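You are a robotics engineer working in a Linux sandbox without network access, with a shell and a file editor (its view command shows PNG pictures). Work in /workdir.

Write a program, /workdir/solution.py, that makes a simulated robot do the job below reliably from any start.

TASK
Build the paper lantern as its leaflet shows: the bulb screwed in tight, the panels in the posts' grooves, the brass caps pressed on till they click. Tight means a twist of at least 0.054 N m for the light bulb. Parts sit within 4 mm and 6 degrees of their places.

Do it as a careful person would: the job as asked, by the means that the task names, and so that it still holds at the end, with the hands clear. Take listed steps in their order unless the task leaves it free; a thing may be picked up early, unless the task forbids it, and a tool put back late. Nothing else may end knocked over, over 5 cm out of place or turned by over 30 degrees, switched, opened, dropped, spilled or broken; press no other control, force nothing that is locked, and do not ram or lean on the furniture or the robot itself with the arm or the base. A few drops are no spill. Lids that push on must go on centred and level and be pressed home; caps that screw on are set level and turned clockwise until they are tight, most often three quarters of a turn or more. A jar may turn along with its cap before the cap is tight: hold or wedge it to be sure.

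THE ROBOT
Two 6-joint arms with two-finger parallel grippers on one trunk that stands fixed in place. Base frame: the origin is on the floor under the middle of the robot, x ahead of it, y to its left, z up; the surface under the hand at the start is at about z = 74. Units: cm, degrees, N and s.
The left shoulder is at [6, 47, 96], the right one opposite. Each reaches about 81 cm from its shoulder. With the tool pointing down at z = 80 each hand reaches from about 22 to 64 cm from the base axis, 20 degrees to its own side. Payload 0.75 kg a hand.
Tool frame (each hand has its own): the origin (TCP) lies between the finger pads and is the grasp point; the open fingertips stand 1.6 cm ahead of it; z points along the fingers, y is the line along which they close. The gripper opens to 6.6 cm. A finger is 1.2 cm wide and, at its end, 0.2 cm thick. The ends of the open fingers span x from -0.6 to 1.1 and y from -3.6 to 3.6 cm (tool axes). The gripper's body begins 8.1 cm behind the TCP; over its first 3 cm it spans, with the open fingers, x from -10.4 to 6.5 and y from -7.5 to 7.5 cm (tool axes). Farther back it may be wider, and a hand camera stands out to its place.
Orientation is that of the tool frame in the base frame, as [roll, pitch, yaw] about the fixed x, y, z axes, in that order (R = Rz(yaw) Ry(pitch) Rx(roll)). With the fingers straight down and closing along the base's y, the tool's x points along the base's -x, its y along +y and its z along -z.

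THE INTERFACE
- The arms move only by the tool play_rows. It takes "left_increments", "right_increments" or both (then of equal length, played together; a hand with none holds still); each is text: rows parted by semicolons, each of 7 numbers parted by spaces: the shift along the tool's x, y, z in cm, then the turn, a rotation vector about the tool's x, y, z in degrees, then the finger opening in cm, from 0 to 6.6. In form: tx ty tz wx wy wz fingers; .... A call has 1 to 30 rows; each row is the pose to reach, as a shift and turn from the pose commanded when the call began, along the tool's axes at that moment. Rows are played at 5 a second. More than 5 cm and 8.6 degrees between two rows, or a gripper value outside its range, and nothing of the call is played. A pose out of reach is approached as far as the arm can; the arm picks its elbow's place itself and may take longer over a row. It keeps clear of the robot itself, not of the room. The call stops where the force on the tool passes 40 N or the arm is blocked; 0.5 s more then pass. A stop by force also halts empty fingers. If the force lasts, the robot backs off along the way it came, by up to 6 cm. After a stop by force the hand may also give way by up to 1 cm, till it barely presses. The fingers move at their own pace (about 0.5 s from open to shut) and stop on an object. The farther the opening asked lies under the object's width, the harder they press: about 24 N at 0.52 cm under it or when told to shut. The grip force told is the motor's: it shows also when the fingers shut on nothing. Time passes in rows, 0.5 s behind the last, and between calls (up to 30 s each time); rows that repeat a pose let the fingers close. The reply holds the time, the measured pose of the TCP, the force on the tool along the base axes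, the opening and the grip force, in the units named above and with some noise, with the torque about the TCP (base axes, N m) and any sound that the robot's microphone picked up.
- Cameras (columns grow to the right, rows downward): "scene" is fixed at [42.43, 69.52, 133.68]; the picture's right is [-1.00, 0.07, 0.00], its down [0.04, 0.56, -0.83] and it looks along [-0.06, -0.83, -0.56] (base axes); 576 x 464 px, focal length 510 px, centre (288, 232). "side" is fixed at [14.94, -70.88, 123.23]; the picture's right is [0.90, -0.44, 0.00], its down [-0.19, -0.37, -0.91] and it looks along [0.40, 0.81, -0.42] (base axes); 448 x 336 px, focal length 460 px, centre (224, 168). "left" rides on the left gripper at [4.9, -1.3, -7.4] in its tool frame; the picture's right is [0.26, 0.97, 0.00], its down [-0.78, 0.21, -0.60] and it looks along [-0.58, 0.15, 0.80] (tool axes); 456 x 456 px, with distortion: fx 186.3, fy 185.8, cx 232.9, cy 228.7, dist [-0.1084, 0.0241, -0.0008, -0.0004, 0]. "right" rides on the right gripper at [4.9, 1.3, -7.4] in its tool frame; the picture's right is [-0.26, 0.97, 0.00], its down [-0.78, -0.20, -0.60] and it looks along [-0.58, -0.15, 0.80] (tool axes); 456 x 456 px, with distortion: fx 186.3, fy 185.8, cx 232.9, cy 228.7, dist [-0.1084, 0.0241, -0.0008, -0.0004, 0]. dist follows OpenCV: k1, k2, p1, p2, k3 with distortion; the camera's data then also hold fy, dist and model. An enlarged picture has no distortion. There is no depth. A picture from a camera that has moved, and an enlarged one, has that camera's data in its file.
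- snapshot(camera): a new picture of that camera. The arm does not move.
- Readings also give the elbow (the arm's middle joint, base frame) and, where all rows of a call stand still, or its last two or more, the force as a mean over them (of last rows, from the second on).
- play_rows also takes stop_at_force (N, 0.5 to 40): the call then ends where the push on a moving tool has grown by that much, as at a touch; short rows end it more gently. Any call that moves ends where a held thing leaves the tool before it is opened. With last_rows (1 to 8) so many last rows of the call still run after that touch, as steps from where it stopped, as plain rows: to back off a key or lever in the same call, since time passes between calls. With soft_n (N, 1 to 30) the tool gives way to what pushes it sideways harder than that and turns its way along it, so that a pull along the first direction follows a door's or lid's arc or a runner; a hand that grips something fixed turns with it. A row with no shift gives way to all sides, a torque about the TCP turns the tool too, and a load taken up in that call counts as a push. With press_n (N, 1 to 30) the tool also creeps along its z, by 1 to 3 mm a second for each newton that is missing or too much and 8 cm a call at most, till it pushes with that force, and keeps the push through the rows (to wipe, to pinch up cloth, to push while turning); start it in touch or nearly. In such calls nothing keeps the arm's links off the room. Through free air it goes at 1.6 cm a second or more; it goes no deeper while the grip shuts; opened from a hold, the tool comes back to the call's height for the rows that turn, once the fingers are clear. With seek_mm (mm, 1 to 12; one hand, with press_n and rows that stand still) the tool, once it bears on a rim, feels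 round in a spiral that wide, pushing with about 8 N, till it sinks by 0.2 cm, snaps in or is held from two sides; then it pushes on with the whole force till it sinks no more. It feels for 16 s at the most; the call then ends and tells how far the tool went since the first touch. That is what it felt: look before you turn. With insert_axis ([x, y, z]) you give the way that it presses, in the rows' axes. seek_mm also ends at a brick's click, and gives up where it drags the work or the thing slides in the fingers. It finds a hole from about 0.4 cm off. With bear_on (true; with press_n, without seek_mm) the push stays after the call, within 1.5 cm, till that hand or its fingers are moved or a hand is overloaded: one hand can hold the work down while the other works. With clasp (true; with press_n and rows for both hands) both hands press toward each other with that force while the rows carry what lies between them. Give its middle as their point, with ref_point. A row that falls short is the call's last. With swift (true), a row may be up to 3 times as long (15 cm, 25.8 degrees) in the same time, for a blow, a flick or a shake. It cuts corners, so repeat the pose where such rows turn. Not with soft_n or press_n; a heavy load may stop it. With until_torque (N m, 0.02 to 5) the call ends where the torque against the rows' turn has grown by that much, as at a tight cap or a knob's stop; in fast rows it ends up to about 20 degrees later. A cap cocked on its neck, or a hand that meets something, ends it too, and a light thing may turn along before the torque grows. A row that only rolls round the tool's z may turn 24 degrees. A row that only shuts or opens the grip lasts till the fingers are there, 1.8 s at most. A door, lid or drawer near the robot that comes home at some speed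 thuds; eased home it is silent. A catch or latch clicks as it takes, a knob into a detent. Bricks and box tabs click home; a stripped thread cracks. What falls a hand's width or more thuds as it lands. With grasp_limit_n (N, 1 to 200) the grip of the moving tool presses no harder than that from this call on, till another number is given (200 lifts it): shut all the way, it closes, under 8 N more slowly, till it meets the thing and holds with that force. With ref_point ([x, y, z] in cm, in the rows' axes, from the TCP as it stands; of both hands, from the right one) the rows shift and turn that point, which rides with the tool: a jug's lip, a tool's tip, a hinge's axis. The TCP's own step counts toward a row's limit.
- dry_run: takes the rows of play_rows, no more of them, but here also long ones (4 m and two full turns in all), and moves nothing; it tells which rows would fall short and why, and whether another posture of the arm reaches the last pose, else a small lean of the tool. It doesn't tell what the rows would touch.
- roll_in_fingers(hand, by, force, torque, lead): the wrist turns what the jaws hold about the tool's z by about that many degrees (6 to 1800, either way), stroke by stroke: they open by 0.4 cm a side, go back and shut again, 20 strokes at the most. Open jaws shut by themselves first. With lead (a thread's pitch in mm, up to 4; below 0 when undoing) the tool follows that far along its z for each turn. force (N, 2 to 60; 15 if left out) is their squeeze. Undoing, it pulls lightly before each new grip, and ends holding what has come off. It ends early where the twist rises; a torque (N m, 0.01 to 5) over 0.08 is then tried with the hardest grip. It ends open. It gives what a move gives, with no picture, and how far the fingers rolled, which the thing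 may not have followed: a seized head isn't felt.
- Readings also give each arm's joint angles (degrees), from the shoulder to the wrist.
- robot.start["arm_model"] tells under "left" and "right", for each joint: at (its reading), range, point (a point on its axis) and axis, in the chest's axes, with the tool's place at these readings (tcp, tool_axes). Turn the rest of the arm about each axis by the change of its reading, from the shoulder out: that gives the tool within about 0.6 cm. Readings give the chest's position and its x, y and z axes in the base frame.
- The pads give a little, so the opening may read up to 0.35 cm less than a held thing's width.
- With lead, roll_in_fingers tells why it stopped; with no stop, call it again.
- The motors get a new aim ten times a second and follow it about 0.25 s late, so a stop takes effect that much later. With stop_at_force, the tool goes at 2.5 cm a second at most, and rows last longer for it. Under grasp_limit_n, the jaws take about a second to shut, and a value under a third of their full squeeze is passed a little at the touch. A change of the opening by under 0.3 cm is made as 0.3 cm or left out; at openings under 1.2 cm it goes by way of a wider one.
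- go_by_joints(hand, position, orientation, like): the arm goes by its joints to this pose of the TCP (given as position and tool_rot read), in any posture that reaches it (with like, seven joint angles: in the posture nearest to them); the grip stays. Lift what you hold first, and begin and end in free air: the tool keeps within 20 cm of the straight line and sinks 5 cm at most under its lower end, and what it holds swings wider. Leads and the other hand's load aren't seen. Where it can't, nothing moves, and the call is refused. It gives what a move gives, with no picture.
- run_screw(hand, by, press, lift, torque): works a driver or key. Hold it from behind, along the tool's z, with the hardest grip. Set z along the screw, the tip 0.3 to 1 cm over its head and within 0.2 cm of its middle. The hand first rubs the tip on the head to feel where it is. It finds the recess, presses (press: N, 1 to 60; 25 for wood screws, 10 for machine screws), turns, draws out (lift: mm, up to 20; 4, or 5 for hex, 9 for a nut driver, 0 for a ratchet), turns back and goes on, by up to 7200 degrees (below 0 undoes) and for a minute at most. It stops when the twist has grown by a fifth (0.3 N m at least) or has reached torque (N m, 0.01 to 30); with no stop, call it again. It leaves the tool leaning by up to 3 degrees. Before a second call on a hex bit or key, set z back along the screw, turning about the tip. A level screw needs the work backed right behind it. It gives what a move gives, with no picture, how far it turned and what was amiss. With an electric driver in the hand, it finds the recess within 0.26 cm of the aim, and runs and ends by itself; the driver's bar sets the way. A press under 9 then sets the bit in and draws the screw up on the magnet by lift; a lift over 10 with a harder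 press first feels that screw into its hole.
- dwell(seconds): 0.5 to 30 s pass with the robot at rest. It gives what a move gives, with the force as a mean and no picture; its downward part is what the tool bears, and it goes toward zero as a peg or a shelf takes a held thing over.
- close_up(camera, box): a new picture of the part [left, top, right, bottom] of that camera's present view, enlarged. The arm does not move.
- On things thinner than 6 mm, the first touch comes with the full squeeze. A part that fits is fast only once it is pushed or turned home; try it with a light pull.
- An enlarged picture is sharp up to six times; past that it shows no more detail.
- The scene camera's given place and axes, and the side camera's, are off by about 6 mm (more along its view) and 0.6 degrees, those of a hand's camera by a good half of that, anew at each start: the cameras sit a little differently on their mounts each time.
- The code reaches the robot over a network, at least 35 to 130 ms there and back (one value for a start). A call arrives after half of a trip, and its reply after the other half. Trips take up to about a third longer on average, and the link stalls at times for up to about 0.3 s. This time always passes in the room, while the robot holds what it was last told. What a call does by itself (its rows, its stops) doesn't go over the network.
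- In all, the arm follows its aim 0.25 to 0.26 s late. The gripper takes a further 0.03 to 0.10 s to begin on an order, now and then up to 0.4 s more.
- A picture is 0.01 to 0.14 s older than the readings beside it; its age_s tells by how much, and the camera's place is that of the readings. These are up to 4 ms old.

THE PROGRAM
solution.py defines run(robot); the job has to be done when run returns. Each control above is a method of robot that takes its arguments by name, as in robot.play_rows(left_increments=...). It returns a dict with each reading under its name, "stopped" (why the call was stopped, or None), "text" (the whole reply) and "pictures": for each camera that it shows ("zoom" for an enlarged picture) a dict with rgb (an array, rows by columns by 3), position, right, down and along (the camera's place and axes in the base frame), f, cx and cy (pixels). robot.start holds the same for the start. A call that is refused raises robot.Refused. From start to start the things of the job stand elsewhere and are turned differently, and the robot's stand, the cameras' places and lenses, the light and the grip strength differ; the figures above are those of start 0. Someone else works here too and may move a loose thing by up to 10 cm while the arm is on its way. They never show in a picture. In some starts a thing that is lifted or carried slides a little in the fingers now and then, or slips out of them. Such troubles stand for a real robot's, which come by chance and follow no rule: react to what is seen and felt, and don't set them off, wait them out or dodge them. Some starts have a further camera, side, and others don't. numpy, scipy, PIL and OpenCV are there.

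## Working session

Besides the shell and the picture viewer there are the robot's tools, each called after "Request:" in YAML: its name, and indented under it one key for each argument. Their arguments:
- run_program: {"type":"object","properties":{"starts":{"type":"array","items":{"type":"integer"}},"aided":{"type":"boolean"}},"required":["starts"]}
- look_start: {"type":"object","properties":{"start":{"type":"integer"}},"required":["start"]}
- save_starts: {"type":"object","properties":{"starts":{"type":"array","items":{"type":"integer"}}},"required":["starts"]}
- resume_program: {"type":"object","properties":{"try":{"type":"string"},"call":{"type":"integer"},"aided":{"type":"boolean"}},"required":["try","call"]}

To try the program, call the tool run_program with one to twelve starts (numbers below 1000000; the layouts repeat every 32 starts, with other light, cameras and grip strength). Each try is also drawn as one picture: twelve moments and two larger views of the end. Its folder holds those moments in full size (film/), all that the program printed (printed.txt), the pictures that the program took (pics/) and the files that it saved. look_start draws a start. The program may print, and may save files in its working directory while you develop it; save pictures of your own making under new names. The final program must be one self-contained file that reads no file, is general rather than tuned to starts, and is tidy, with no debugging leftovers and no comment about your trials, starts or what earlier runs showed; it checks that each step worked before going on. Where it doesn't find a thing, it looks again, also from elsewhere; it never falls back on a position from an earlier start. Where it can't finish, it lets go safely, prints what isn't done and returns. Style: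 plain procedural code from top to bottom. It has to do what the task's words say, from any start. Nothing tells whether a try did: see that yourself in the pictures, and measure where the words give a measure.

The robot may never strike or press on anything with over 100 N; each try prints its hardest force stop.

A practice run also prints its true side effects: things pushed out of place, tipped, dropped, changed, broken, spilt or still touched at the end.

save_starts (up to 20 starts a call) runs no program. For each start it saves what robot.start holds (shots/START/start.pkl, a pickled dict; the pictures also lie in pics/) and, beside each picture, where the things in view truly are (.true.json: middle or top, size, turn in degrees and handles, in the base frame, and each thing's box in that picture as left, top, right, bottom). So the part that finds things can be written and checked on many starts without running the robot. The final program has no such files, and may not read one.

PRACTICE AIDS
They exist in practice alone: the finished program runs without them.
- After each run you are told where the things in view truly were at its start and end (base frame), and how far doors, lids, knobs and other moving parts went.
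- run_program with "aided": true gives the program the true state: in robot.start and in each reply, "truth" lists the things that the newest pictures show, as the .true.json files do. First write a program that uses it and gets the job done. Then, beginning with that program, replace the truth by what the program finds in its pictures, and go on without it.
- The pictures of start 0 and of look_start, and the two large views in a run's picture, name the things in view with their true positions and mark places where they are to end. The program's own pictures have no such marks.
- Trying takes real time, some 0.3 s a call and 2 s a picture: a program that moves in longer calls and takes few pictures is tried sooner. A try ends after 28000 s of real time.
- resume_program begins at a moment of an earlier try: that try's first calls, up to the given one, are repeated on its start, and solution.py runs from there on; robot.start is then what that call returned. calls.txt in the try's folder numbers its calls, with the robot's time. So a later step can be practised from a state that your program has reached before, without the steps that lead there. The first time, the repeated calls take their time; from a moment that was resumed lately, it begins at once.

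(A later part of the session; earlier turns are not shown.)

Request:
run_program:
  starts: [35,36,38,39,40,41,42,43,44,45,46,47]

```text
start 35: the program ran to its end; ended at 1403 s after 737 calls; force stops 0; side effects: none; picture: runs/031_start35/film.png
truly, at the start (base frame, cm): lantern base middle [53.0, -2.2, 76.4], turned 19.0 degrees; lantern post middle [30.5, 18.3, 82.8], turned -90.0 degrees; lantern post middle [30.5, 13.1, 82.8], turned 90.0 degrees; lantern post middle [30.5, 7.9, 82.8], turned 0.0 degrees; lantern post middle [30.5, 2.7, 82.8], turned -90.0 degrees; paper panel middle [42.3, 15.0, 81.1], turned -90.0 degrees; paper panel middle [46.7, 15.0, 81.1], turned -90.0 degrees; paper panel middle [50.3, 15.0, 81.1], turned -90.0 degrees; paper panel middle [54.7, 15.0, 81.1], turned -90.0 degrees; lantern top frame middle [53.3, -20.4, 76.3], turned -96.0 degrees; light bulb middle [39.3, 2.0, 75.5], turned 54.0 degrees; brass post cap middle [41.7, -17.3, 74.8], turned 153.0 degrees; brass post cap middle [36.2, -12.8, 74.8], turned -29.0 degrees; brass post cap middle [41.0, -9.5, 74.8], turned 121.0 degrees; brass post cap middle [39.1, -27.0, 74.8], turned 0.0 degrees; white valve middle [37.2, -34.2, 78.2], turned -90.0 degrees
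truly, at the end (base frame, cm): lantern base middle [41.3, 0.9, 76.4], turned -4.0 degrees; lantern post middle [47.1, 5.9, 83.6], turned 176.0 degrees; lantern post middle [46.3, -4.9, 83.6], turned 86.0 degrees; lantern post middle [35.5, -4.1, 83.6], turned -4.0 degrees; lantern post middle [36.3, 6.7, 83.6], turned -94.0 degrees; paper panel middle [41.8, 6.3, 83.5], turned -4.0 degrees; paper panel middle [46.7, 0.5, 83.5], turned -94.0 degrees; paper panel middle [40.9, -4.5, 83.5], turned 176.0 degrees; paper panel middle [35.9, 1.3, 83.5], turned -94.0 degrees; lantern top frame middle [41.4, 0.9, 92.6], turned -94.0 degrees; light bulb middle [41.3, 0.9, 80.7], turned -54.0 degrees; brass post cap middle [46.3, -4.9, 92.7], turned -111.0 degrees; brass post cap middle [47.1, 5.9, 92.7], turned -93.0 degrees; brass post cap middle [35.5, -4.1, 92.7], turned -51.0 degrees; brass post cap middle [36.3, 6.7, 92.7], turned -168.0 degrees; yellow valve middle [31.6, -34.2, 78.2], turned -90.0 degrees
Trouble: bulb is not where it was.
Trouble: panel 3 is not at its seat.
Trouble: panel 3 does not go into its grooves.
The lantern is built.

start 36: the program ran to its end; ended at 464 s after 211 calls; force stops 0; side effects: none; picture: runs/031_start36/film.png
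truly, at the start (base frame, cm): lantern base middle [47.7, 3.8, 76.4], turned -102.0 degrees; lantern post middle [35.5, 23.3, 82.8], turned -90.0 degrees; lantern post middle [35.5, 18.1, 82.8], turned 90.0 degrees; lantern post middle [35.5, 12.9, 82.8], turned 0.0 degrees; lantern post middle [35.5, 7.7, 82.8], turned -90.0 degrees; paper panel middle [47.3, 20.0, 81.1], turned -90.0 degrees; paper panel middle [51.7, 20.0, 81.1], turned -90.0 degrees; paper panel middle [55.3, 20.0, 81.1], turned -90.0 degrees; paper panel middle [59.7, 20.0, 81.1], turned -90.0 degrees; lantern top frame middle [48.7, -15.7, 76.3], turned -4.0 degrees; light bulb middle [60.3, 6.6, 75.5], turned -100.0 degrees; brass post cap middle [42.1, 23.9, 74.8], turned 54.0 degrees; brass post cap middle [32.2, -0.8, 74.8], turned 5.0 degrees; brass post cap middle [30.7, 3.2, 74.8], turned 84.0 degrees; brass post cap middle [34.1, -11.6, 74.8], turned 112.0 degrees; carousel platter middle [49.5, 41.5, 76.3], turned -90.0 degrees
truly, at the end (base frame, cm): lantern base middle [45.5, 4.0, 76.4], turned -129.0 degrees; lantern post middle [35.5, 23.3, 82.8], turned -90.0 degrees; lantern post middle [35.5, 18.1, 82.8], turned 90.0 degrees; lantern post middle [35.5, 12.9, 82.8], turned 0.0 degrees; lantern post middle [35.5, 7.7, 82.8], turned -90.0 degrees; paper panel middle [47.3, 20.0, 81.1], turned -90.0 degrees; paper panel middle [51.7, 20.0, 81.1], turned -90.0 degrees; paper panel middle [55.3, 20.0, 81.1], turned -90.0 degrees; paper panel middle [59.7, 20.0, 81.1], turned -90.0 degrees; lantern top frame middle [48.7, -15.7, 76.3], turned -4.0 degrees; light bulb middle [45.5, 4.0, 80.7], turned -134.0 degrees; brass post cap middle [42.1, 23.9, 74.8], turned 54.0 degrees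; brass post cap middle [32.2, -0.8, 74.8], turned 5.0 degrees; brass post cap middle [30.7, 3.2, 74.8], turned 84.0 degrees; brass post cap middle [34.1, -11.6, 74.8], turned 112.0 degrees; tube shield middle [36.6, -34.8, 78.3], turned 90.0 degrees
Stopped: row 1 steps farther than a row can; nothing moved.
Not done: bulb, post, panel, frame, cap.

start 38: the program ran to its end; ended at 1137 s after 629 calls; force stops 0; side effects: none; picture: runs/031_start38/film.png
truly, at the start (base frame, cm): lantern base middle [49.7, 3.4, 76.4], turned 61.0 degrees; lantern post middle [35.5, 23.3, 82.8], turned -90.0 degrees; lantern post middle [35.5, 18.1, 82.8], turned 90.0 degrees; lantern post middle [35.5, 12.9, 82.8], turned 0.0 degrees; lantern post middle [35.5, 7.7, 82.8], turned -90.0 degrees; paper panel middle [47.3, 20.0, 81.1], turned -90.0 degrees; paper panel middle [51.7, 20.0, 81.1], turned -90.0 degrees; paper panel middle [55.3, 20.0, 81.1], turned -90.0 degrees; paper panel middle [59.7, 20.0, 81.1], turned -90.0 degrees; lantern top frame middle [53.3, -14.9, 76.3], turned -90.0 degrees; light bulb middle [35.6, -14.0, 75.5], turned -178.0 degrees; brass post cap middle [42.9, -20.8, 74.8], turned -126.0 degrees; brass post cap middle [28.7, 7.8, 74.8], turned -66.0 degrees; brass post cap middle [63.8, -7.1, 74.8], turned 177.0 degrees; brass post cap middle [34.2, -6.2, 74.8], turned 75.0 degrees; yellow valve middle [36.6, -29.2, 78.2], turned -90.0 degrees
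truly, at the end (base frame, cm): lantern base middle [46.1, 6.1, 76.4], turned 89.0 degrees; lantern post middle [51.6, 11.4, 83.6], turned 179.0 degrees; lantern post middle [51.5, 0.6, 83.6], turned 89.0 degrees; lantern post middle [40.6, 0.7, 83.6], turned -1.0 degrees; lantern post middle [40.8, 11.5, 83.6], turned -91.0 degrees; paper panel middle [40.7, 6.1, 83.5], turned -90.0 degrees; paper panel middle [46.1, 11.5, 83.5], turned 0.0 degrees; paper panel middle [51.6, 6.1, 83.5], turned -90.0 degrees; paper panel middle [46.0, 0.6, 83.5], turned 0.0 degrees; lantern top frame middle [46.1, 6.1, 92.6], turned -90.0 degrees; light bulb middle [46.1, 6.1, 80.7], turned -91.0 degrees; brass post cap middle [40.7, 11.5, 92.7], turned -120.0 degrees; brass post cap middle [40.6, 0.7, 92.7], turned -71.0 degrees; brass post cap middle [51.5, 0.6, 92.7], turned -90.0 degrees; brass post cap middle [51.6, 11.4, 92.7], turned 87.0 degrees; tube shield middle [36.6, -34.7, 78.3], turned 90.0 degrees
Trouble: cap 3 is not where it was.
The lantern is built.

start 39: the program ran to its end; ended at 1529 s after 807 calls; force stops 0; side effects: none; picture: runs/031_start39/film.png
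truly, at the start (base frame, cm): lantern base middle [53.5, -0.7, 76.4], turned -102.0 degrees; lantern post middle [30.5, 18.3, 82.8], turned -90.0 degrees; lantern post middle [30.5, 13.1, 82.8], turned 90.0 degrees; lantern post middle [30.5, 7.9, 82.8], turned 0.0 degrees; lantern post middle [30.5, 2.7, 82.8], turned -90.0 degrees; paper panel middle [42.3, 15.0, 81.1], turned -90.0 degrees; paper panel middle [46.7, 15.0, 81.1], turned -90.0 degrees; paper panel middle [50.3, 15.0, 81.1], turned -90.0 degrees; paper panel middle [54.7, 15.0, 81.1], turned -90.0 degrees; lantern top frame middle [53.0, -18.8, 76.3], turned 165.0 degrees; light bulb middle [38.1, -6.9, 75.5], turned -29.0 degrees; brass post cap middle [26.0, -10.4, 74.8], turned -139.0 degrees; brass post cap middle [39.4, -21.5, 74.8], turned -105.0 degrees; brass post cap middle [54.7, -31.3, 74.8], turned 137.0 degrees; brass post cap middle [36.8, -27.0, 74.8], turned -16.0 degrees; yellow valve middle [31.6, -34.3, 78.2], turned -90.0 degrees
truly, at the end (base frame, cm): lantern base middle [40.3, 1.5, 76.4], turned -91.0 degrees; lantern post middle [34.9, 7.0, 83.6], turned -91.0 degrees; lantern post middle [45.7, 6.9, 83.6], turned 179.0 degrees; lantern post middle [45.6, -4.0, 83.6], turned 89.0 degrees; lantern post middle [34.8, -3.8, 83.6], turned 0.0 degrees; paper panel middle [40.3, 6.9, 83.5], turned 0.0 degrees; paper panel middle [34.9, 1.5, 83.5], turned -91.0 degrees; paper panel middle [45.7, 1.4, 83.5], turned -90.0 degrees; paper panel middle [40.1, -3.9, 83.5], turned -1.0 degrees; lantern top frame middle [40.2, 1.6, 92.6], turned -91.0 degrees; light bulb middle [40.3, 1.5, 80.7], turned -79.0 degrees; brass post cap middle [45.7, 6.9, 92.7], turned -110.0 degrees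; brass post cap middle [34.8, -3.8, 92.7], turned 179.0 degrees; brass post cap middle [34.9, 7.0, 92.8], turned 174.0 degrees; brass post cap middle [45.6, -4.0, 92.7], turned -105.0 degrees; yellow valve middle [31.6, -34.3, 78.2], turned -90.0 degrees
Trouble: panel 3 does not go into its grooves.
Trouble: cap 1 is no longer in the hand.
Trouble: cap 1 has not clicked.
Trouble: cap 2 has not clicked.
The lantern is built.

start 40: the program ran to its end; ended at 1081 s after 550 calls; force stops 0; side effects: none; picture: runs/031_start40/film.png
truly, at the start (base frame, cm): lantern base middle [53.7, -17.5, 76.4], turned -133.0 degrees; lantern post middle [35.5, 3.3, 82.8], turned -90.0 degrees; lantern post middle [35.5, -1.9, 82.8], turned 90.0 degrees; lantern post middle [35.5, -7.1, 82.8], turned 0.0 degrees; lantern post middle [35.5, -12.3, 82.8], turned -90.0 degrees; paper panel middle [47.3, 0.0, 81.1], turned -90.0 degrees; paper panel middle [51.7, 0.0, 81.1], turned -90.0 degrees; paper panel middle [55.3, 0.0, 81.1], turned -90.0 degrees; paper panel middle [59.7, 0.0, 81.1], turned -90.0 degrees; lantern top frame middle [57.8, -38.6, 76.3], turned -89.0 degrees; light bulb middle [42.1, -38.6, 75.5], turned -156.0 degrees; brass post cap middle [41.7, -0.4, 74.8], turned -117.0 degrees; brass post cap middle [30.1, 7.8, 74.8], turned -2.0 degrees; brass post cap middle [39.6, -19.5, 74.8], turned -23.0 degrees; brass post cap middle [38.3, -31.6, 74.8], turned -142.0 degrees; white valve middle [42.2, -49.3, 78.2], turned -90.0 degrees
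truly, at the end (base frame, cm): lantern base middle [43.5, -23.3, 76.4], turned -132.0 degrees; lantern post middle [43.9, -30.9, 83.6], turned 48.0 degrees; lantern post middle [35.8, -23.7, 83.6], turned -42.0 degrees; lantern post middle [51.1, -22.9, 83.6], turned 138.0 degrees; lantern post middle [43.1, -15.7, 83.6], turned -132.0 degrees; paper panel middle [39.4, -19.7, 83.5], turned -132.0 degrees; paper panel middle [39.9, -27.3, 83.5], turned 138.0 degrees; paper panel middle [47.4, -27.0, 83.5], turned -132.0 degrees; paper panel middle [47.1, -19.3, 83.5], turned 138.0 degrees; lantern top frame middle [43.5, -23.2, 92.6], turned -42.0 degrees; light bulb middle [43.5, -23.3, 80.7], turned -83.0 degrees; brass post cap middle [35.8, -23.7, 92.7], turned -115.0 degrees; brass post cap middle [43.1, -15.7, 92.7], turned 93.0 degrees; brass post cap middle [43.9, -30.9, 92.7], turned -57.0 degrees; brass post cap middle [51.1, -22.9, 92.7], turned -73.0 degrees
Trouble: cap 4 is not where it was.
The lantern is built.

start 41: the program ran to its end; ended at 457 s after 222 calls; force stops 0; side effects: none; picture: runs/031_start41/film.png
truly, at the start (base frame, cm): lantern base middle [56.0, -16.3, 76.4], turned -125.0 degrees; lantern post middle [35.5, 3.3, 82.8], turned -90.0 degrees; lantern post middle [35.5, -1.9, 82.8], turned 90.0 degrees; lantern post middle [35.5, -7.1, 82.8], turned 0.0 degrees; lantern post middle [35.5, -12.3, 82.8], turned -90.0 degrees; paper panel middle [47.3, 0.0, 81.1], turned -90.0 degrees; paper panel middle [51.7, 0.0, 81.1], turned -90.0 degrees; paper panel middle [55.3, 0.0, 81.1], turned -90.0 degrees; paper panel middle [59.7, 0.0, 81.1], turned -90.0 degrees; lantern top frame middle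 [52.6, -35.4, 76.3], turned -96.0 degrees; light bulb middle [38.5, -26.8, 75.5], turned -121.0 degrees; brass post cap middle [41.8, -11.8, 74.8], turned -69.0 degrees; brass post cap middle [42.4, 5.2, 74.8], turned -109.0 degrees; brass post cap middle [34.2, 11.9, 74.8], turned 117.0 degrees; brass post cap middle [42.2, -1.0, 74.8], turned 20.0 degrees; orange cassette case middle [44.8, 65.2, 79.8], turned -90.0 degrees
truly, at the end (base frame, cm): lantern base middle [38.7, -28.9, 76.4], turned -112.0 degrees; lantern post middle [35.5, 3.3, 82.8], turned -90.0 degrees; lantern post middle [35.5, -1.9, 82.8], turned 90.0 degrees; lantern post middle [35.5, -7.1, 82.8], turned 0.0 degrees; lantern post middle [35.5, -12.3, 82.8], turned -90.0 degrees; paper panel middle [47.3, 0.0, 81.1], turned -90.0 degrees; paper panel middle [51.7, 0.0, 81.1], turned -90.0 degrees; paper panel middle [55.3, 0.0, 81.1], turned -90.0 degrees; paper panel middle [59.7, 0.0, 81.1], turned -90.0 degrees; lantern top frame middle [58.7, -38.8, 76.3], turned -180.0 degrees; light bulb middle [38.7, -28.9, 80.7], turned -10.0 degrees; brass post cap middle [41.8, -11.8, 74.8], turned -69.0 degrees; brass post cap middle [42.4, 5.2, 74.8], turned -109.0 degrees; brass post cap middle [34.2, 11.9, 74.8], turned 117.0 degrees; brass post cap middle [42.2, -1.0, 74.8], turned 20.0 degrees
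Stopped: row 1 steps farther than a row can; nothing moved.
Not done: bulb, post, panel, frame, cap.

start 42: the program ran to its end; ended at 2435 s after 1253 calls; force stops 0; side effects: lantern panel is still touched; picture: runs/031_start42/film.png
truly, at the start (base frame, cm): lantern base middle [47.3, 0.6, 76.4], turned -175.0 degrees; lantern post middle [30.5, 18.3, 82.8], turned -90.0 degrees; lantern post middle [30.5, 13.1, 82.8], turned 90.0 degrees; lantern post middle [30.5, 7.9, 82.8], turned 0.0 degrees; lantern post middle [30.5, 2.7, 82.8], turned -90.0 degrees; paper panel middle [42.3, 15.0, 81.1], turned -90.0 degrees; paper panel middle [46.7, 15.0, 81.1], turned -90.0 degrees; paper panel middle [50.3, 15.0, 81.1], turned -90.0 degrees; paper panel middle [54.7, 15.0, 81.1], turned -90.0 degrees; lantern top frame middle [47.6, -21.9, 76.3], turned -19.0 degrees; light bulb middle [31.4, -8.0, 75.5], turned -84.0 degrees; brass post cap middle [30.0, 26.5, 74.8], turned -31.0 degrees; brass post cap middle [35.3, 5.5, 74.8], turned -87.0 degrees; brass post cap middle [37.6, -10.4, 74.8], turned 99.0 degrees; brass post cap middle [53.8, -10.2, 74.8], turned -179.0 degrees; yellow valve middle [31.6, -34.3, 78.2], turned -90.0 degrees
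truly, at the end (base frame, cm): lantern base middle [31.3, -11.8, 76.4], turned 165.0 degrees; lantern post middle [38.0, -8.0, 83.6], turned 165.0 degrees; lantern post middle [37.8, -10.6, 77.6], turned -108.0 degrees; lantern post middle [28.5, -25.3, 76.8], turned 0.0 degrees; lantern post middle [35.1, -18.4, 83.6], turned 75.0 degrees; paper panel middle [42.3, 15.0, 81.1], turned -90.0 degrees; paper panel middle [17.2, 31.3, 112.5], turned 126.0 degrees; paper panel middle [50.3, 15.0, 81.1], turned -90.0 degrees; paper panel middle [29.8, -17.0, 83.5], turned 165.0 degrees; lantern top frame middle [53.9, -22.2, 76.3], turned -180.0 degrees; light bulb middle [31.3, -11.8, 80.7], turned -21.0 degrees; brass post cap middle [30.0, 26.5, 74.8], turned -31.0 degrees; brass post cap middle [35.3, 5.5, 74.8], turned -87.0 degrees; brass post cap middle [25.5, -25.4, 74.8], turned 90.0 degrees; brass post cap middle [53.8, -10.2, 74.8], turned -179.0 degrees; yellow valve middle [31.6, -34.3, 78.2], turned -90.0 degrees
Trouble: panel 4 is not at its seat.
Trouble: panel 2 does not go into its grooves.
Trouble: panel 2 does not go into its grooves.
Trouble: panel 2 does not go into its grooves.
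Trouble: panel 2 does not go into its grooves.
Trouble: panel 2 does not go into its grooves.
Trouble: panel 2 does not go into its grooves.
Trouble: panel 2 does not go into its grooves.
Stopped: a step has failed again and again.
Stopped: the place for panel 2 is taken.
Not done: panel, frame, cap.

start 43: the program ran to its end; ended at 1410 s after 731 calls; force stops 0; side effects: none; picture: runs/031_start43/film.png
truly, at the start (base frame, cm): lantern base middle [52.7, 3.0, 76.4], turned 27.0 degrees; lantern post middle [35.5, 23.3, 82.8], turned -90.0 degrees; lantern post middle [35.5, 18.1, 82.8], turned 90.0 degrees; lantern post middle [35.5, 12.9, 82.8], turned 0.0 degrees; lantern post middle [35.5, 7.7, 82.8], turned -90.0 degrees; paper panel middle [47.3, 20.0, 81.1], turned -90.0 degrees; paper panel middle [51.7, 20.0, 81.1], turned -90.0 degrees; paper panel middle [55.3, 20.0, 81.1], turned -90.0 degrees; paper panel middle [59.7, 20.0, 81.1], turned -90.0 degrees; lantern top frame middle [58.6, -17.8, 76.3], turned -104.0 degrees; light bulb middle [31.4, -21.2, 75.5], turned -94.0 degrees; brass post cap middle [43.3, -9.9, 74.8], turned -25.0 degrees; brass post cap middle [34.1, -9.7, 74.8], turned -156.0 degrees; brass post cap middle [40.7, 1.0, 74.8], turned -93.0 degrees; brass post cap middle [44.3, -21.7, 74.8], turned -77.0 degrees; yellow valve middle [36.6, -29.3, 78.2], turned -90.0 degrees
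truly, at the end (base frame, cm): lantern base middle [46.3, 7.1, 76.4], turned -1.0 degrees; lantern post middle [51.8, 12.4, 83.6], turned 179.0 degrees; lantern post middle [41.0, 12.6, 83.6], turned -91.0 degrees; lantern post middle [51.6, 1.7, 83.6], turned 90.0 degrees; lantern post middle [40.8, 1.8, 83.6], turned -1.0 degrees; paper panel middle [46.3, 12.5, 83.5], turned 180.0 degrees; paper panel middle [40.9, 7.2, 83.5], turned 89.0 degrees; paper panel middle [51.7, 7.1, 83.5], turned -91.0 degrees; paper panel middle [46.1, 1.8, 83.5], turned -1.0 degrees; lantern top frame middle [68.0, -16.7, 76.3], turned -107.0 degrees; light bulb middle [46.3, 7.1, 80.7], turned -84.0 degrees; brass post cap middle [43.3, -9.9, 74.8], turned -25.0 degrees; brass post cap middle [34.1, -9.7, 74.8], turned -156.0 degrees; brass post cap middle [31.9, -2.4, 75.3], turned -93.0 degrees; brass post cap middle [44.3, -21.7, 74.8], turned -77.0 degrees; yellow valve middle [36.6, -29.3, 78.2], turned -90.0 degrees
Trouble: frame is not where it was.
Trouble: frame is not found.
Trouble: frame is not found.
Trouble: frame is not found.
Trouble: frame is not found.
Trouble: frame is not found.
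Trouble: frame is not found.
Stopped: a step has failed again and again.
Not done: frame, cap.

start 44: the program ran to its end; ended at 1022 s after 505 calls; force stops 0; side effects: none; picture: runs/031_start44/film.png
truly, at the start (base frame, cm): lantern base middle [51.8, -2.5, 76.4], turned 150.0 degrees; lantern post middle [30.5, 18.3, 82.8], turned -90.0 degrees; lantern post middle [30.5, 13.1, 82.8], turned 90.0 degrees; lantern post middle [30.5, 7.9, 82.8], turned 0.0 degrees; lantern post middle [30.5, 2.7, 82.8], turned -90.0 degrees; paper panel middle [42.3, 15.0, 81.1], turned -90.0 degrees; paper panel middle [46.7, 15.0, 81.1], turned -90.0 degrees; paper panel middle [50.3, 15.0, 81.1], turned -90.0 degrees; paper panel middle [54.7, 15.0, 81.1], turned -90.0 degrees; lantern top frame middle [54.6, -23.7, 76.3], turned -98.0 degrees; light bulb middle [36.7, -28.1, 75.5], turned -79.0 degrees; brass post cap middle [36.0, 8.3, 74.8], turned 7.0 degrees; brass post cap middle [32.1, -17.7, 74.8], turned 87.0 degrees; brass post cap middle [36.4, -0.3, 74.8], turned -51.0 degrees; brass post cap middle [35.2, -9.4, 74.8], turned 171.0 degrees; yellow valve middle [31.6, -34.2, 78.2], turned -90.0 degrees
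truly, at the end (base frame, cm): lantern base middle [42.8, -7.7, 76.4], turned -40.0 degrees; lantern post middle [35.1, -8.4, 83.6], turned -40.0 degrees; lantern post middle [42.1, -0.1, 83.6], turned -130.0 degrees; lantern post middle [50.4, -7.1, 83.6], turned 140.0 degrees; lantern post middle [43.4, -15.3, 83.6], turned 49.0 degrees; paper panel middle [39.3, -11.8, 83.5], turned -40.0 degrees; paper panel middle [46.7, 15.0, 81.1], turned -90.0 degrees; paper panel middle [50.3, 15.0, 81.1], turned -90.0 degrees; paper panel middle [46.2, -3.6, 83.5], turned -40.0 degrees; lantern top frame middle [54.6, -23.7, 76.3], turned -98.0 degrees; light bulb middle [42.8, -7.7, 80.7], turned 56.0 degrees; brass post cap middle [36.0, 8.3, 74.8], turned 7.0 degrees; brass post cap middle [32.1, -17.7, 74.8], turned 87.0 degrees; brass post cap middle [43.4, -26.5, 75.3], turned 91.0 degrees; brass post cap middle [32.4, -7.6, 74.8], turned -177.0 degrees; yellow valve middle [31.6, -34.2, 78.2], turned -90.0 degrees
Trouble: the bulb does not get tight.
Trouble: panel 2 is out of reach.
Trouble: panel 2 is out of reach.
Trouble: panel 2 is out of reach.
Trouble: panel 2 is out of reach.
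Trouble: panel 2 is out of reach.
Trouble: panel 2 is out of reach.
Trouble: panel 2 is out of reach.
Stopped: a step has failed again and again.
Not done: panel, frame, cap.

start 45: the program ran to its end; ended at 1036 s after 525 calls; force stops 0; side effects: none; picture: runs/031_start45/film.png
truly, at the start (base frame, cm): lantern base middle [50.0, -0.4, 76.4], turned 179.0 degrees; lantern post middle [35.5, 23.3, 82.8], turned -90.0 degrees; lantern post middle [35.5, 18.1, 82.8], turned 90.0 degrees; lantern post middle [35.5, 12.9, 82.8], turned 0.0 degrees; lantern post middle [35.5, 7.7, 82.8], turned -90.0 degrees; paper panel middle [47.3, 20.0, 81.1], turned -90.0 degrees; paper panel middle [51.7, 20.0, 81.1], turned -90.0 degrees; paper panel middle [55.3, 20.0, 81.1], turned -90.0 degrees; paper panel middle [59.7, 20.0, 81.1], turned -90.0 degrees; lantern top frame middle [53.1, -17.3, 76.3], turned 9.0 degrees; light bulb middle [29.3, -25.6, 75.5], turned -150.0 degrees; brass post cap middle [30.6, 0.2, 74.8], turned 121.0 degrees; brass post cap middle [37.6, 1.0, 74.8], turned 24.0 degrees; brass post cap middle [28.3, 15.4, 74.8], turned 30.0 degrees; brass post cap middle [62.3, -5.6, 74.8], turned 78.0 degrees; yellow valve middle [36.6, -29.3, 78.2], turned -90.0 degrees
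truly, at the end (base frame, cm): lantern base middle [46.2, 6.8, 76.4], turned 175.0 degrees; lantern post middle [41.2, 12.7, 83.6], turned -95.0 degrees; lantern post middle [51.0, 1.1, 83.6], turned 85.0 degrees; lantern post middle [52.0, 11.7, 83.6], turned 175.0 degrees; lantern post middle [40.3, 1.9, 83.6], turned -5.0 degrees; paper panel middle [40.8, 7.4, 83.5], turned 85.0 degrees; paper panel middle [51.5, 6.4, 83.5], turned -95.0 degrees; paper panel middle [46.6, 12.2, 83.5], turned -5.0 degrees; paper panel middle [45.6, 1.5, 83.5], turned -5.0 degrees; lantern top frame middle [46.1, 6.9, 92.6], turned 85.0 degrees; light bulb middle [46.2, 6.8, 80.7], turned -82.0 degrees; brass post cap middle [40.3, 1.9, 92.7], turned -158.0 degrees; brass post cap middle [37.4, 1.2, 74.8], turned 119.0 degrees; brass post cap middle [41.3, 12.7, 92.7], turned 115.0 degrees; brass post cap middle [50.9, 1.2, 92.7], turned -91.0 degrees; tube shield middle [36.6, -34.8, 78.3], turned 90.0 degrees
Trouble: cap 3 has not clicked.
Trouble: cap 4 is out of reach.
Trouble: cap 4 is out of reach.
Trouble: cap 4 is out of reach.
Trouble: cap 4 is out of reach.
Trouble: cap 4 is out of reach.
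Trouble: cap 4 is out of reach.
Trouble: cap 4 is out of reach.
Stopped: a step has failed again and again.
Not done: cap.

start 46: the program ran to its end; ended at 750 s after 376 calls; force stops 0; side effects: none; picture: runs/031_start46/film.png
truly, at the start (base frame, cm): lantern base middle [48.0, -2.2, 76.4], turned -92.0 degrees; lantern post middle [30.5, 18.3, 82.8], turned -90.0 degrees; lantern post middle [30.5, 13.1, 82.8], turned 90.0 degrees; lantern post middle [30.5, 7.9, 82.8], turned 0.0 degrees; lantern post middle [30.5, 2.7, 82.8], turned -90.0 degrees; paper panel middle [42.3, 15.0, 81.1], turned -90.0 degrees; paper panel middle [46.7, 15.0, 81.1], turned -90.0 degrees; paper panel middle [50.3, 15.0, 81.1], turned -90.0 degrees; paper panel middle [54.7, 15.0, 81.1], turned -90.0 degrees; lantern top frame middle [52.6, -21.3, 76.3], turned -173.0 degrees; light bulb middle [39.5, -24.4, 75.5], turned -67.0 degrees; brass post cap middle [27.9, 32.7, 74.8], turned 4.0 degrees; brass post cap middle [30.9, -5.8, 74.8], turned 115.0 degrees; brass post cap middle [60.6, 0.8, 74.8], turned 99.0 degrees; brass post cap middle [31.2, -17.9, 74.8], turned -138.0 degrees; white valve middle [37.2, -34.3, 78.2], turned -90.0 degrees
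truly, at the end (base frame, cm): lantern base middle [40.1, -2.9, 76.4], turned -129.0 degrees; lantern post middle [39.3, 4.7, 83.6], turned -129.0 degrees; lantern post middle [41.0, -10.5, 83.6], turned 51.0 degrees; lantern post middle [47.7, -2.1, 83.6], turned 141.0 degrees; lantern post middle [32.5, -3.8, 83.6], turned -38.0 degrees; paper panel middle [35.9, 0.5, 83.5], turned -129.0 degrees; paper panel middle [43.6, 1.2, 83.5], turned -39.0 degrees; paper panel middle [50.3, 15.0, 81.1], turned -90.0 degrees; paper panel middle [36.8, -7.2, 83.5], turned -38.0 degrees; lantern top frame middle [52.6, -21.3, 76.3], turned -173.0 degrees; light bulb middle [40.1, -2.9, 80.7], turned -89.0 degrees; brass post cap middle [27.9, 32.7, 74.8], turned 4.0 degrees; brass post cap middle [41.8, -17.9, 74.8], turned 179.0 degrees; brass post cap middle [60.6, 0.8, 74.8], turned 99.0 degrees; brass post cap middle [31.2, -17.9, 74.8], turned -138.0 degrees; yellow valve middle [31.6, -34.3, 78.2], turned -90.0 degrees
Trouble: panel 3 is out of reach.
Trouble: panel 3 is out of reach.
Trouble: panel 3 is out of reach.
Trouble: panel 3 is out of reach.
Trouble: panel 3 is out of reach.
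Trouble: panel 3 is out of reach.
Trouble: panel 3 is out of reach.
Stopped: a step has failed again and again.
Not done: panel, frame, cap.

start 47: the program ran to its end; ended at 1125 s after 596 calls; force stops 0; side effects: none; picture: runs/031_start47/film.png
truly, at the start (base frame, cm): lantern base middle [40.8, 0.3, 76.4], turned 174.0 degrees; lantern post middle [30.5, 23.3, 82.8], turned -90.0 degrees; lantern post middle [30.5, 18.1, 82.8], turned 90.0 degrees; lantern post middle [30.5, 12.9, 82.8], turned 0.0 degrees; lantern post middle [30.5, 7.7, 82.8], turned -90.0 degrees; paper panel middle [42.3, 20.0, 81.1], turned -90.0 degrees; paper panel middle [46.7, 20.0, 81.1], turned -90.0 degrees; paper panel middle [50.3, 20.0, 81.1], turned -90.0 degrees; paper panel middle [54.7, 20.0, 81.1], turned -90.0 degrees; lantern top frame middle [51.2, -18.0, 76.3], turned -166.0 degrees; light bulb middle [58.9, 4.7, 75.5], turned -24.0 degrees; brass post cap middle [25.6, -2.0, 74.8], turned 65.0 degrees; brass post cap middle [38.4, -12.2, 74.8], turned 103.0 degrees; brass post cap middle [60.3, -4.4, 74.8], turned 159.0 degrees; brass post cap middle [27.2, -9.4, 74.8], turned -122.0 degrees; yellow valve middle [31.6, -29.3, 78.2], turned -90.0 degrees
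truly, at the end (base frame, cm): lantern base middle [40.1, 6.3, 76.4], turned 177.0 degrees; lantern post middle [45.8, 11.5, 83.6], turned 177.0 degrees; lantern post middle [35.0, 12.0, 83.6], turned -93.0 degrees; lantern post middle [45.2, 0.7, 83.6], turned 87.0 degrees; lantern post middle [34.4, 1.2, 83.6], turned -4.0 degrees; paper panel middle [34.7, 6.6, 83.5], turned 87.0 degrees; paper panel middle [40.3, 11.8, 83.5], turned 177.0 degrees; paper panel middle [45.4, 6.1, 83.5], turned -93.0 degrees; paper panel middle [39.8, 0.9, 83.5], turned -3.0 degrees; lantern top frame middle [40.1, 6.4, 92.6], turned -93.0 degrees; light bulb middle [40.1, 6.3, 80.7], turned -88.0 degrees; brass post cap middle [45.8, 11.6, 92.7], turned 5.0 degrees; brass post cap middle [34.3, 1.1, 92.7], turned -155.0 degrees; brass post cap middle [35.0, 12.0, 92.7], turned -150.0 degrees; brass post cap middle [45.2, 0.7, 92.7], turned -112.0 degrees; tube shield middle [31.6, -34.8, 78.3], turned 90.0 degrees
Trouble: cap 1 is not where it was.
The lantern is built.
```

```bash
cd /workdir; grep -h END runs/031*/log.txt; for s in 36 41; do ./lg 031_start$s | sed -n '/===== screw_bulb/,$p' | cut -c1-170; done
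```

```text
[737 1403s] END real 2460s cpu 217s
[210 464s] END real 867s cpu 96s
[629 1137s] END real 1938s cpu 165s
[807 1529s] END real 2721s cpu 236s
[550 1081s] END real 1995s cpu 210s
[221 457s] END real 954s cpu 126s
[1253 2435s] END real 3701s cpu 417s
[731 1410s] END real 2144s cpu 230s
[505 1022s] END real 1724s cpu 165s
[525 1036s] END real 1827s cpu 141s
[376 750s] END real 1438s cpu 183s
[596 1125s] END real 1994s cpu 215s
[146 332s] ===== screw_bulb
[154 354s]   stroke tq -0.01 w 3.23 g 7.50 Fz 1.10 bulb z 3.95 base [45.31  4.95 74.01] yaw 88.6 tilt 0.1
[160 367s]   stroke tq 0.02 w 3.30 g 8.50 Fz -5.20 bulb z 3.81 base [45.3   5.01 74.01] yaw 88.4 tilt 0.0
[163 372s]    see 163 left base q0.16 n328 s3 REJECTED [ 0.15 -0.07 -0.  ] [-0.   0.   1.5]
[164 372s]    see 164 scene base q0.15 n522 s1 REJECTED [-0.    0.02  0.  ] [ 0.   0.  -5.3]
[164 372s]    see 164 scene base q0.16 n548 s2 REJECTED [-0.    0.03  0.  ] [ 0.   0.1 -7.9]
[164 372s]    see 164 scene base q0.15 n503 s0 REJECTED [0.01 0.02 0.01] [-0.  -0.  -3.6]
[164 372s]    see 164 scene base q0.14 n507 s0 REJECTED [0.   0.02 0.  ] [-0.   0.   3.1]
[164 372s]   -> find_turned True
[168 382s]   stroke tq 0.00 w 3.40 g 8.00 Fz -8.10 bulb z 3.71 base [45.15  5.19 74.01] yaw 65.0 tilt 0.1
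[175 396s]   stroke tq -0.03 w 3.40 g 8.00 Fz -9.20 bulb z 3.59 base [45.41  4.9  74.01] yaw 57.8 tilt 0.1
[182 410s]   stroke tq 0.08 w 3.17 g 8.60 Fz -13.10 bulb z 3.43 base [45.44  5.03 74.01] yaw 58.8 tilt 0.1
[189 424s]   stroke tq 0.04 w 3.23 g 8.80 Fz -10.10 bulb z 3.28 base [45.43  5.33 74.01] yaw 61.0 tilt 0.1
[196 438s]    reply play_rows stopped in row 14 (left hand): the held thing left the tool; the commanded pose is now the measured one
[197 439s]   stroke tq 0.02 w 0.96 g 0.10 Fz -0.90 bulb z 3.15 base [45.41  4.97 74.01] yaw 58.6 tilt 0.1
[200 444s]    see 200 left base q0.85 n317 s1 WIDER [-0.44 -0.15  0.03] [ 0.  -0.1 -3.4]
[204 453s]    reply play_rows stopped in row 14 (left hand): the held thing left the tool; the commanded pose is now the measured one
[205 454s]   stroke tq 0.01 w 0.40 g 0.50 Fz 0.20 bulb z 3.12 base [45.31  4.51 74.01] yaw 55.2 tilt 0.0
[206 455s] REFUSED play_rows row 1 steps farther than a row can; nothing moved
[206 455s] !! Stopped: row 1 steps farther than a row can; nothing moved.
[210 464s] !! Not done: bulb, post, panel, frame, cap.
[210 464s] END real 867s cpu 96s
[148 312s] ===== screw_bulb
[156 330s]   stroke tq 0.03 w 3.40 g 8.30 Fz 0.80 bulb z 4.00 base [ 36.44 -26.71  73.99] yaw 73.7 tilt 0.0
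[162 342s]   stroke tq -0.05 w 3.40 g 8.40 Fz 0.50 bulb z 3.79 base [ 36.39 -26.72  73.99] yaw 73.8 tilt 0.0
[168 355s]   stroke tq 0.03 w 3.33 g 8.80 Fz 0.40 bulb z 3.64 base [ 36.37 -26.74  73.99] yaw 73.8 tilt 0.0
[174 367s]   stroke tq 0.05 w 3.29 g 9.10 Fz 0.80 bulb z 3.51 base [ 36.23 -26.9   73.99] yaw 73.6 tilt 0.1
[180 379s]   stroke tq -0.02 w 3.27 g 7.90 Fz 0.00 bulb z 3.37 base [ 36.15 -26.94  73.99] yaw 73.7 tilt 0.1
[186 392s]   stroke tq 0.09 w 3.25 g 9.00 Fz -0.20 bulb z 3.21 base [ 36.07 -27.03  73.99] yaw 73.5 tilt 0.1
[192 405s]   stroke tq 0.10 w 3.08 g 9.30 Fz -0.90 bulb z 3.07 base [ 36.02 -27.14  73.99] yaw 73.3 tilt 0.1
[199 419s]    reply play_rows stopped in row 15 (right hand): the held thing left the tool; the commanded pose is now the measured one
[200 420s]   stroke tq 0.01 w 0.00 g 0.60 Fz 1.40 bulb z 3.05 base [ 35.74 -27.39  73.99] yaw 68.3 tilt 0.1
[203 425s]    see 203 right base q0.76 n358 s2 WIDER [-0.54 -0.82  0.03] [-0.  -0.   2.3]
[207 434s]    reply play_rows stopped in row 16 (right hand): the held thing left the tool; the commanded pose is now the measured one
[208 435s]   stroke tq -0.03 w 0.00 g 1.40 Fz 0.90 bulb z 3.08 base [ 36.26 -28.22  74.  ] yaw 70.6 tilt 0.1
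[211 440s]    see 211 right base q0.73 n345 s2 WIDER [-0.07 -0.84 -0.  ] [ 0. -0.  1.]
[215 448s]    reply play_rows stopped in row 12 (right hand): the held thing left the tool; the commanded pose is now the measured one
[216 448s]   stroke tq -0.01 w 0.00 g 24.30 Fz 0.10 bulb z 3.08 base [ 37.04 -28.58  73.99] yaw 71.7 tilt 0.1
[217 450s] REFUSED play_rows row 1 steps farther than a row can; nothing moved
[217 450s] !! Stopped: row 1 steps farther than a row can; nothing moved.
[221 457s] !! Not done: bulb, post, panel, frame, cap.
[221 457s] END real 954s cpu 126s
```

```bash
cd /workdir && for s in 44 46; do ./lg 031_start$s | sed -n '/choose_site/,/CHECKPOINT screw_bulb/p' | grep -v "line_up\|hover\|ease_in\|width" | cut -c1-170; done
```

```text
[75 167s]   -> choose_site [43.4  -2.57 74.04] yaw 15.0 tilt 0.0 cpu 96
[75 167s] ===== set_base 
[75 167s] pick_up right cap 4 lean -39 az 129 at [-0.53  0.    2.14] [35.42  1.07 74.85] yaw -50.9 tilt 89.0
[82 213s] put_down right [ 43.42 -26.59  74.03] yaw -90.0 tilt 0.0
[88 231s] let_go right cap 4 [ 43.3  -26.41  74.  ] yaw -90.2 tilt 0.3 lean 51 az -90
[91 234s] slide_base [51.79 -2.11 74.04] yaw 59.9 tilt 0.0 -> [43.4  -2.57 74.04] yaw 15.0 tilt 0.0
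[99 250s]   -> watch_base 0.70 [51.69 -1.73 74.19] yaw 56.5 tilt 1.3
[101 253s]   -> watch_base 0.75 [47.51 -2.62 74.08] yaw 55.3 tilt 0.6
[104 265s]   -> watch_base 0.81 [47.3  -2.65 74.15] yaw 16.7 tilt 0.5
[106 269s]   -> watch_base 0.67 [44.21 -2.96 74.08] yaw 12.5 tilt 0.2
[108 271s]   -> watch_base 0.69 [43.8  -2.95 74.08] yaw 13.8 tilt 0.3
[110 273s]   -> watch_base 0.75 [43.04 -2.21 74.16] yaw 16.0 tilt 0.6
[112 274s]   -> watch_base 0.70 [43.5  -2.59 74.15] yaw 15.7 tilt 0.5
[113 276s] let_go right base [43.4  -2.61 74.06] yaw 15.4 tilt 0.3 lean 32 az 33
[116 279s]   -> slide_base [43.52 -2.61 74.05] yaw 15.2 tilt 0.0
[116 279s] CHECKPOINT set_base 0
[116 279s] ===== fit_next bulb
[116 279s] pick_up right bulb lean -19 az -76 at [-0.2   0.    4.36] [ 37.33 -31.59  74.82] yaw 101.3 tilt 79.0
[129 304s] let_go right bulb [43.58 -2.63 77.93] yaw 30.8 tilt 0.8 lean 55 az 32
[133 307s]   -> is_seated bulb 0 True mm [ 0.3 -0.1 -0. ] deg [-0.5 -0.5 13.9]
[133 307s] CHECKPOINT fit_next 1
[133 307s] ===== screw_bulb
[143 330s]   stroke tq 0.01 w 3.39 g 8.60 Fz 5.10 bulb z 3.88 base [43.52 -2.66 74.04] yaw 15.3 tilt 0.0
[149 342s]   stroke tq 0.05 w 3.39 g 8.30 Fz -8.00 bulb z 3.81 base [43.53 -2.59 74.04] yaw 15.2 tilt 0.0
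[152 347s]    see 152 right base q0.11 n326 s1 REJECTED [-0.11  0.02  0.01] [-0.  -0.   0.4]
[153 347s]    see 153 side base q0.20 n416 s1 REJECTED [-0.15 -0.13 -0.  ] [ 0.1  0.  -5.7]
[153 347s]    see 153 side base q0.16 n409 s0 REJECTED [-0.18 -0.1  -0.  ] [0.  0.  0.9]
[153 347s]    see 153 side base q0.15 n416 s1 REJECTED [-0.18 -0.03 -0.  ] [-0.  0.  7.]
[153 347s]   -> find_turned True
[158 357s]   stroke tq -0.02 w 3.39 g 8.80 Fz -7.40 bulb z 3.82 base [43.4  -2.79 74.02] yaw -6.7 tilt 0.0
[165 371s]   stroke tq 0.01 w 3.31 g 7.60 Fz -10.40 bulb z 3.70 base [43.45 -2.61 74.  ] yaw -6.3 tilt 0.1
[168 376s]    see 168 right base q0.61 n356 s6 WIDER [-0.04 -0.39  0.08] [ 0.1 -0.2 14.1]
[172 385s]   stroke tq 0.00 w 3.39 g 8.80 Fz -9.80 bulb z 3.76 base [43.2  -3.18 74.01] yaw 7.8 tilt 0.1
[179 400s]   stroke tq 0.00 w 3.24 g 8.50 Fz -8.80 bulb z 3.69 base [43.1  -2.91 74.01] yaw 7.8 tilt 0.1
[186 414s]   stroke tq 0.01 w 3.39 g 8.50 Fz -7.90 bulb z 3.69 base [43.24 -2.92 74.01] yaw 7.1 tilt 0.1
[193 427s]   stroke tq 0.04 w 3.31 g 7.80 Fz -11.00 bulb z 3.68 base [43.34 -2.81 74.01] yaw 6.8 tilt 0.1
[201 442s]   stroke tq -0.01 w 3.39 g 9.00 Fz -9.30 bulb z 3.75 base [43.09 -3.11 74.01] yaw 6.8 tilt 0.1
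[208 456s]   stroke tq 0.02 w 3.20 g 8.40 Fz -9.80 bulb z 3.68 base [43.41 -2.98 74.02] yaw 6.7 tilt 0.1
[215 471s]   stroke tq -0.01 w 3.16 g 8.60 Fz -9.50 bulb z 3.68 base [43.34 -2.87 74.01] yaw 5.9 tilt 0.1
[222 485s]   stroke tq 0.00 w 3.39 g 8.20 Fz -9.50 bulb z 3.69 base [43.22 -2.88 74.02] yaw 5.0 tilt 0.1
[229 500s]   stroke tq 0.03 w 3.08 g 8.20 Fz -9.80 bulb z 3.68 base [43.46 -3.03 74.01] yaw 4.2 tilt 0.1
[236 514s]   stroke tq 0.00 w 3.39 g 7.80 Fz -9.80 bulb z 3.69 base [42.99 -3.08 74.02] yaw 2.9 tilt 0.1
[239 519s] !! Trouble: the bulb does not get tight.
[251 536s]   stroke tq 0.03 w 3.39 g 8.10 Fz 5.70 bulb z 3.70 base [43.35 -3.17 74.03] yaw 2.4 tilt 0.1
[257 549s]   stroke tq 0.01 w 3.04 g 8.10 Fz -0.40 bulb z 3.53 base [43.34 -3.16 74.03] yaw 2.6 tilt 0.1
[264 564s]   stroke tq 0.02 w 3.35 g 8.40 Fz 2.80 bulb z 3.35 base [43.23 -3.29 74.03] yaw 2.4 tilt 0.1
[273 580s]   stroke tq 0.08 w 3.39 g 8.80 Fz 5.40 bulb z 3.23 base [43.17 -3.36 74.03] yaw 2.4 tilt 0.1
[279 593s]   stroke tq 0.04 w 3.20 g 11.70 Fz -5.00 bulb z 3.10 base [43.09 -3.47 74.03] yaw 2.4 tilt 0.1
[282 597s]    see 282 right base q0.09 n330 s2 REJECTED [ 0.05 -0.01  0.  ] [ 0.  -0.   3.7]
[283 597s]    see 283 left base q0.25 n174 s2 REJECTED [-0.25 -0.   -0.18] [ 0.1  0.1 -0. ]
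[284 597s]    see 284 side base q0.70 n455 s7 WIDER [-0.58  0.32 -0.04] [-0.  -0.  16.8]
[284 597s]    see 284 side bulb q0.32 n36 s18 REJECTED [ 0.15 -0.11 -0.05] [0.5 0.3 0. ]
[289 608s]   stroke tq 0.05 w 3.04 g 11.50 Fz -5.60 bulb z 2.97 base [42.32 -3.3  74.  ] yaw 20.0 tilt 0.1
[292 613s]    see 292 right base q0.90 n271 s4 WIDER [-0.8   0.13 -0.08] [-0.  -0.  -9.1]
[296 621s]   stroke tq 0.11 w 3.04 g 13.10 Fz -4.90 bulb z 3.08 base [41.51 -3.47 73.99] yaw 10.9 tilt 0.1
[303 634s]   stroke tq 0.05 w 2.92 g 13.80 Fz 0.30 bulb z 3.12 base [41.31 -3.41 73.99] yaw 4.7 tilt 0.0
[306 639s]    see 306 right base q0.88 n352 s3 WIDER [ 0.08 -1.04 -0.  ] [ 0.   0.1 -6.9]
[310 648s]   stroke tq 0.05 w 2.92 g 14.60 Fz -4.10 bulb z 3.09 base [41.47 -4.42 73.99] yaw -2.1 tilt 0.1
[313 652s]    see 313 right base q0.90 n315 s3 WIDER [ 0.35 -0.79  0.01] [ 0.1  0.  -7.6]
[317 661s]   stroke tq 0.07 w 2.96 g 13.80 Fz 1.50 bulb z 3.08 base [41.79 -5.21 73.99] yaw -9.7 tilt 0.1
[320 666s]    see 320 right base q0.90 n300 s2 WIDER [ 0.25 -0.63  0.02] [ 0.   0.  -6.7]
[324 675s]   stroke tq 0.06 w 3.00 g 14.00 Fz 0.30 bulb z 3.08 base [41.92 -5.87 73.99] yaw -16.4 tilt 0.1
[327 680s]    see 327 right base q0.87 n305 s2 WIDER [ 0.3  -0.56 -0.  ] [ 0.   0.  -8.8]
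[331 688s]   stroke tq 0.08 w 2.89 g 14.70 Fz 1.70 bulb z 3.08 base [42.05 -6.48 73.99] yaw -25.2 tilt 0.2
[334 693s]    see 334 right base q0.87 n312 s2 WIDER [ 0.36 -0.42  0.03] [ 0. -0. -7.]
[339 702s]   stroke tq 0.12 w 2.96 g 14.40 Fz -2.80 bulb z 3.08 base [42.18 -7.02 74.  ] yaw -32.2 tilt 0.1
[342 707s]    see 342 right base q0.80 n336 s2 WIDER [ 0.61 -0.43  0.01] [ 0.  -0.  -7.9]
[343 709s] CHECKPOINT screw_bulb 1
[74 160s]   -> choose_site [41.03 -1.05 74.02] yaw 75.0 tilt 0.0 cpu 92
[74 160s] ===== set_base 
[74 160s] pick_up right cap 1 lean -6 az 118 at [-0.88  0.    0.84] [32.   -6.73 74.85] yaw 118.3 tilt 93.7
[81 206s] put_down right [ 42.63 -16.19  74.84] yaw -90.0 tilt 90.0
[89 235s] let_go right cap 1 [ 42.58 -16.31  75.05] yaw -90.0 tilt 89.9 lean -13 az -87
[92 238s] slide_base [48.51 -1.86 74.02] yaw 88.1 tilt 0.0 -> [41.03 -1.05 74.02] yaw 75.0 tilt 0.0
[99 248s]   -> watch_base 0.75 [48.48 -1.67 74.11] yaw 87.9 tilt 0.7
[101 251s]   -> watch_base 0.63 [48.51 -1.56 74.01] yaw 82.9 tilt 0.1
[103 253s]   -> watch_base 0.75 [48.46 -1.6  74.01] yaw 82.7 tilt 0.1
[105 255s]   -> watch_base 0.74 [48.42 -1.64 74.04] yaw 82.0 tilt 0.0
[107 257s]   -> watch_base 0.74 [48.64 -1.82 74.09] yaw 76.1 tilt 0.4
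[109 258s]   -> watch_base 0.73 [48.71 -1.74 74.05] yaw 75.4 tilt 0.3
[111 259s]   -> watch_base 0.72 [48.79 -1.64 74.08] yaw 75.2 tilt 0.4
[113 261s] let_go right base [48.81 -1.64 74.03] yaw 75.1 tilt 0.2 lean 17 az 37
[116 264s]   -> slide_base [48.89 -1.57 74.02] yaw 75.1 tilt 0.1
[116 264s] slide_base [48.89 -1.57 74.02] yaw 75.1 tilt 0.0 -> [41.03 -1.05 74.02] yaw 75.0 tilt 0.0
[123 272s]   -> watch_base 0.76 [48.85 -1.55 74.01] yaw 75.1 tilt 0.2
[125 275s]   -> watch_base 0.77 [46.1  -1.83 74.03] yaw 79.8 tilt 0.1
[127 278s]   -> watch_base 0.76 [41.43 -1.11 74.06] yaw 73.5 tilt 0.1
[129 280s]   -> watch_base 0.76 [41.22 -0.94 74.03] yaw 73.9 tilt 0.2
[130 282s] let_go right base [41.23 -0.96 74.05] yaw 74.0 tilt 0.1 lean 17 az 36
[133 284s]   -> slide_base [41.24 -0.91 74.01] yaw 74.0 tilt 0.1
[133 284s] CHECKPOINT set_base 0
[133 284s] ===== fit_next bulb
[133 284s] pick_up right bulb lean -28 az -70 at [-0.11  0.    4.39] [ 41.46 -27.37  74.84] yaw 111.8 tilt 78.3
[146 306s] let_go right bulb [41.15 -0.99 77.93] yaw 120.4 tilt 0.5 lean 45 az 121
[149 311s]   -> is_seated bulb 0 True mm [ 0.5 -0.2  0.3] deg [-0.4 -1.5 46.5]
[149 311s] CHECKPOINT fit_next 1
[149 311s] ===== screw_bulb
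[157 325s]   stroke tq 0.03 w 3.38 g 8.90 Fz -4.10 bulb z 3.91 base [41.21 -1.03 74.01] yaw 73.9 tilt 0.1
[164 338s]   stroke tq 0.01 w 3.38 g 8.60 Fz -0.60 bulb z 3.82 base [41.03 -1.27 74.01] yaw 72.3 tilt 0.1
[170 350s]   stroke tq 0.04 w 3.38 g 7.80 Fz -8.00 bulb z 3.66 base [41.   -1.34 74.01] yaw 72.2 tilt 0.1
[177 363s]   stroke tq 0.05 w 3.38 g 8.90 Fz 0.10 bulb z 3.56 base [40.88 -1.77 74.01] yaw 68.0 tilt 0.1
[183 375s]   stroke tq 0.00 w 3.38 g 8.10 Fz -1.20 bulb z 3.41 base [40.83 -1.82 74.01] yaw 68.0 tilt 0.1
[189 387s]   stroke tq 0.06 w 3.38 g 8.00 Fz -7.40 bulb z 3.26 base [40.79 -1.87 74.01] yaw 68.0 tilt 0.1
[192 392s]    see 192 right base q0.69 n301 s5 WIDER [-0.32 -0.01 -0.02] [  0.   -0.2 -11.9]
[196 400s]   stroke tq 0.19 w 3.12 g 8.40 Fz -0.80 bulb z 3.17 base [40.71 -2.19 74.  ] yaw 56.0 tilt 0.1
[200 407s] CHECKPOINT screw_bulb 1
```

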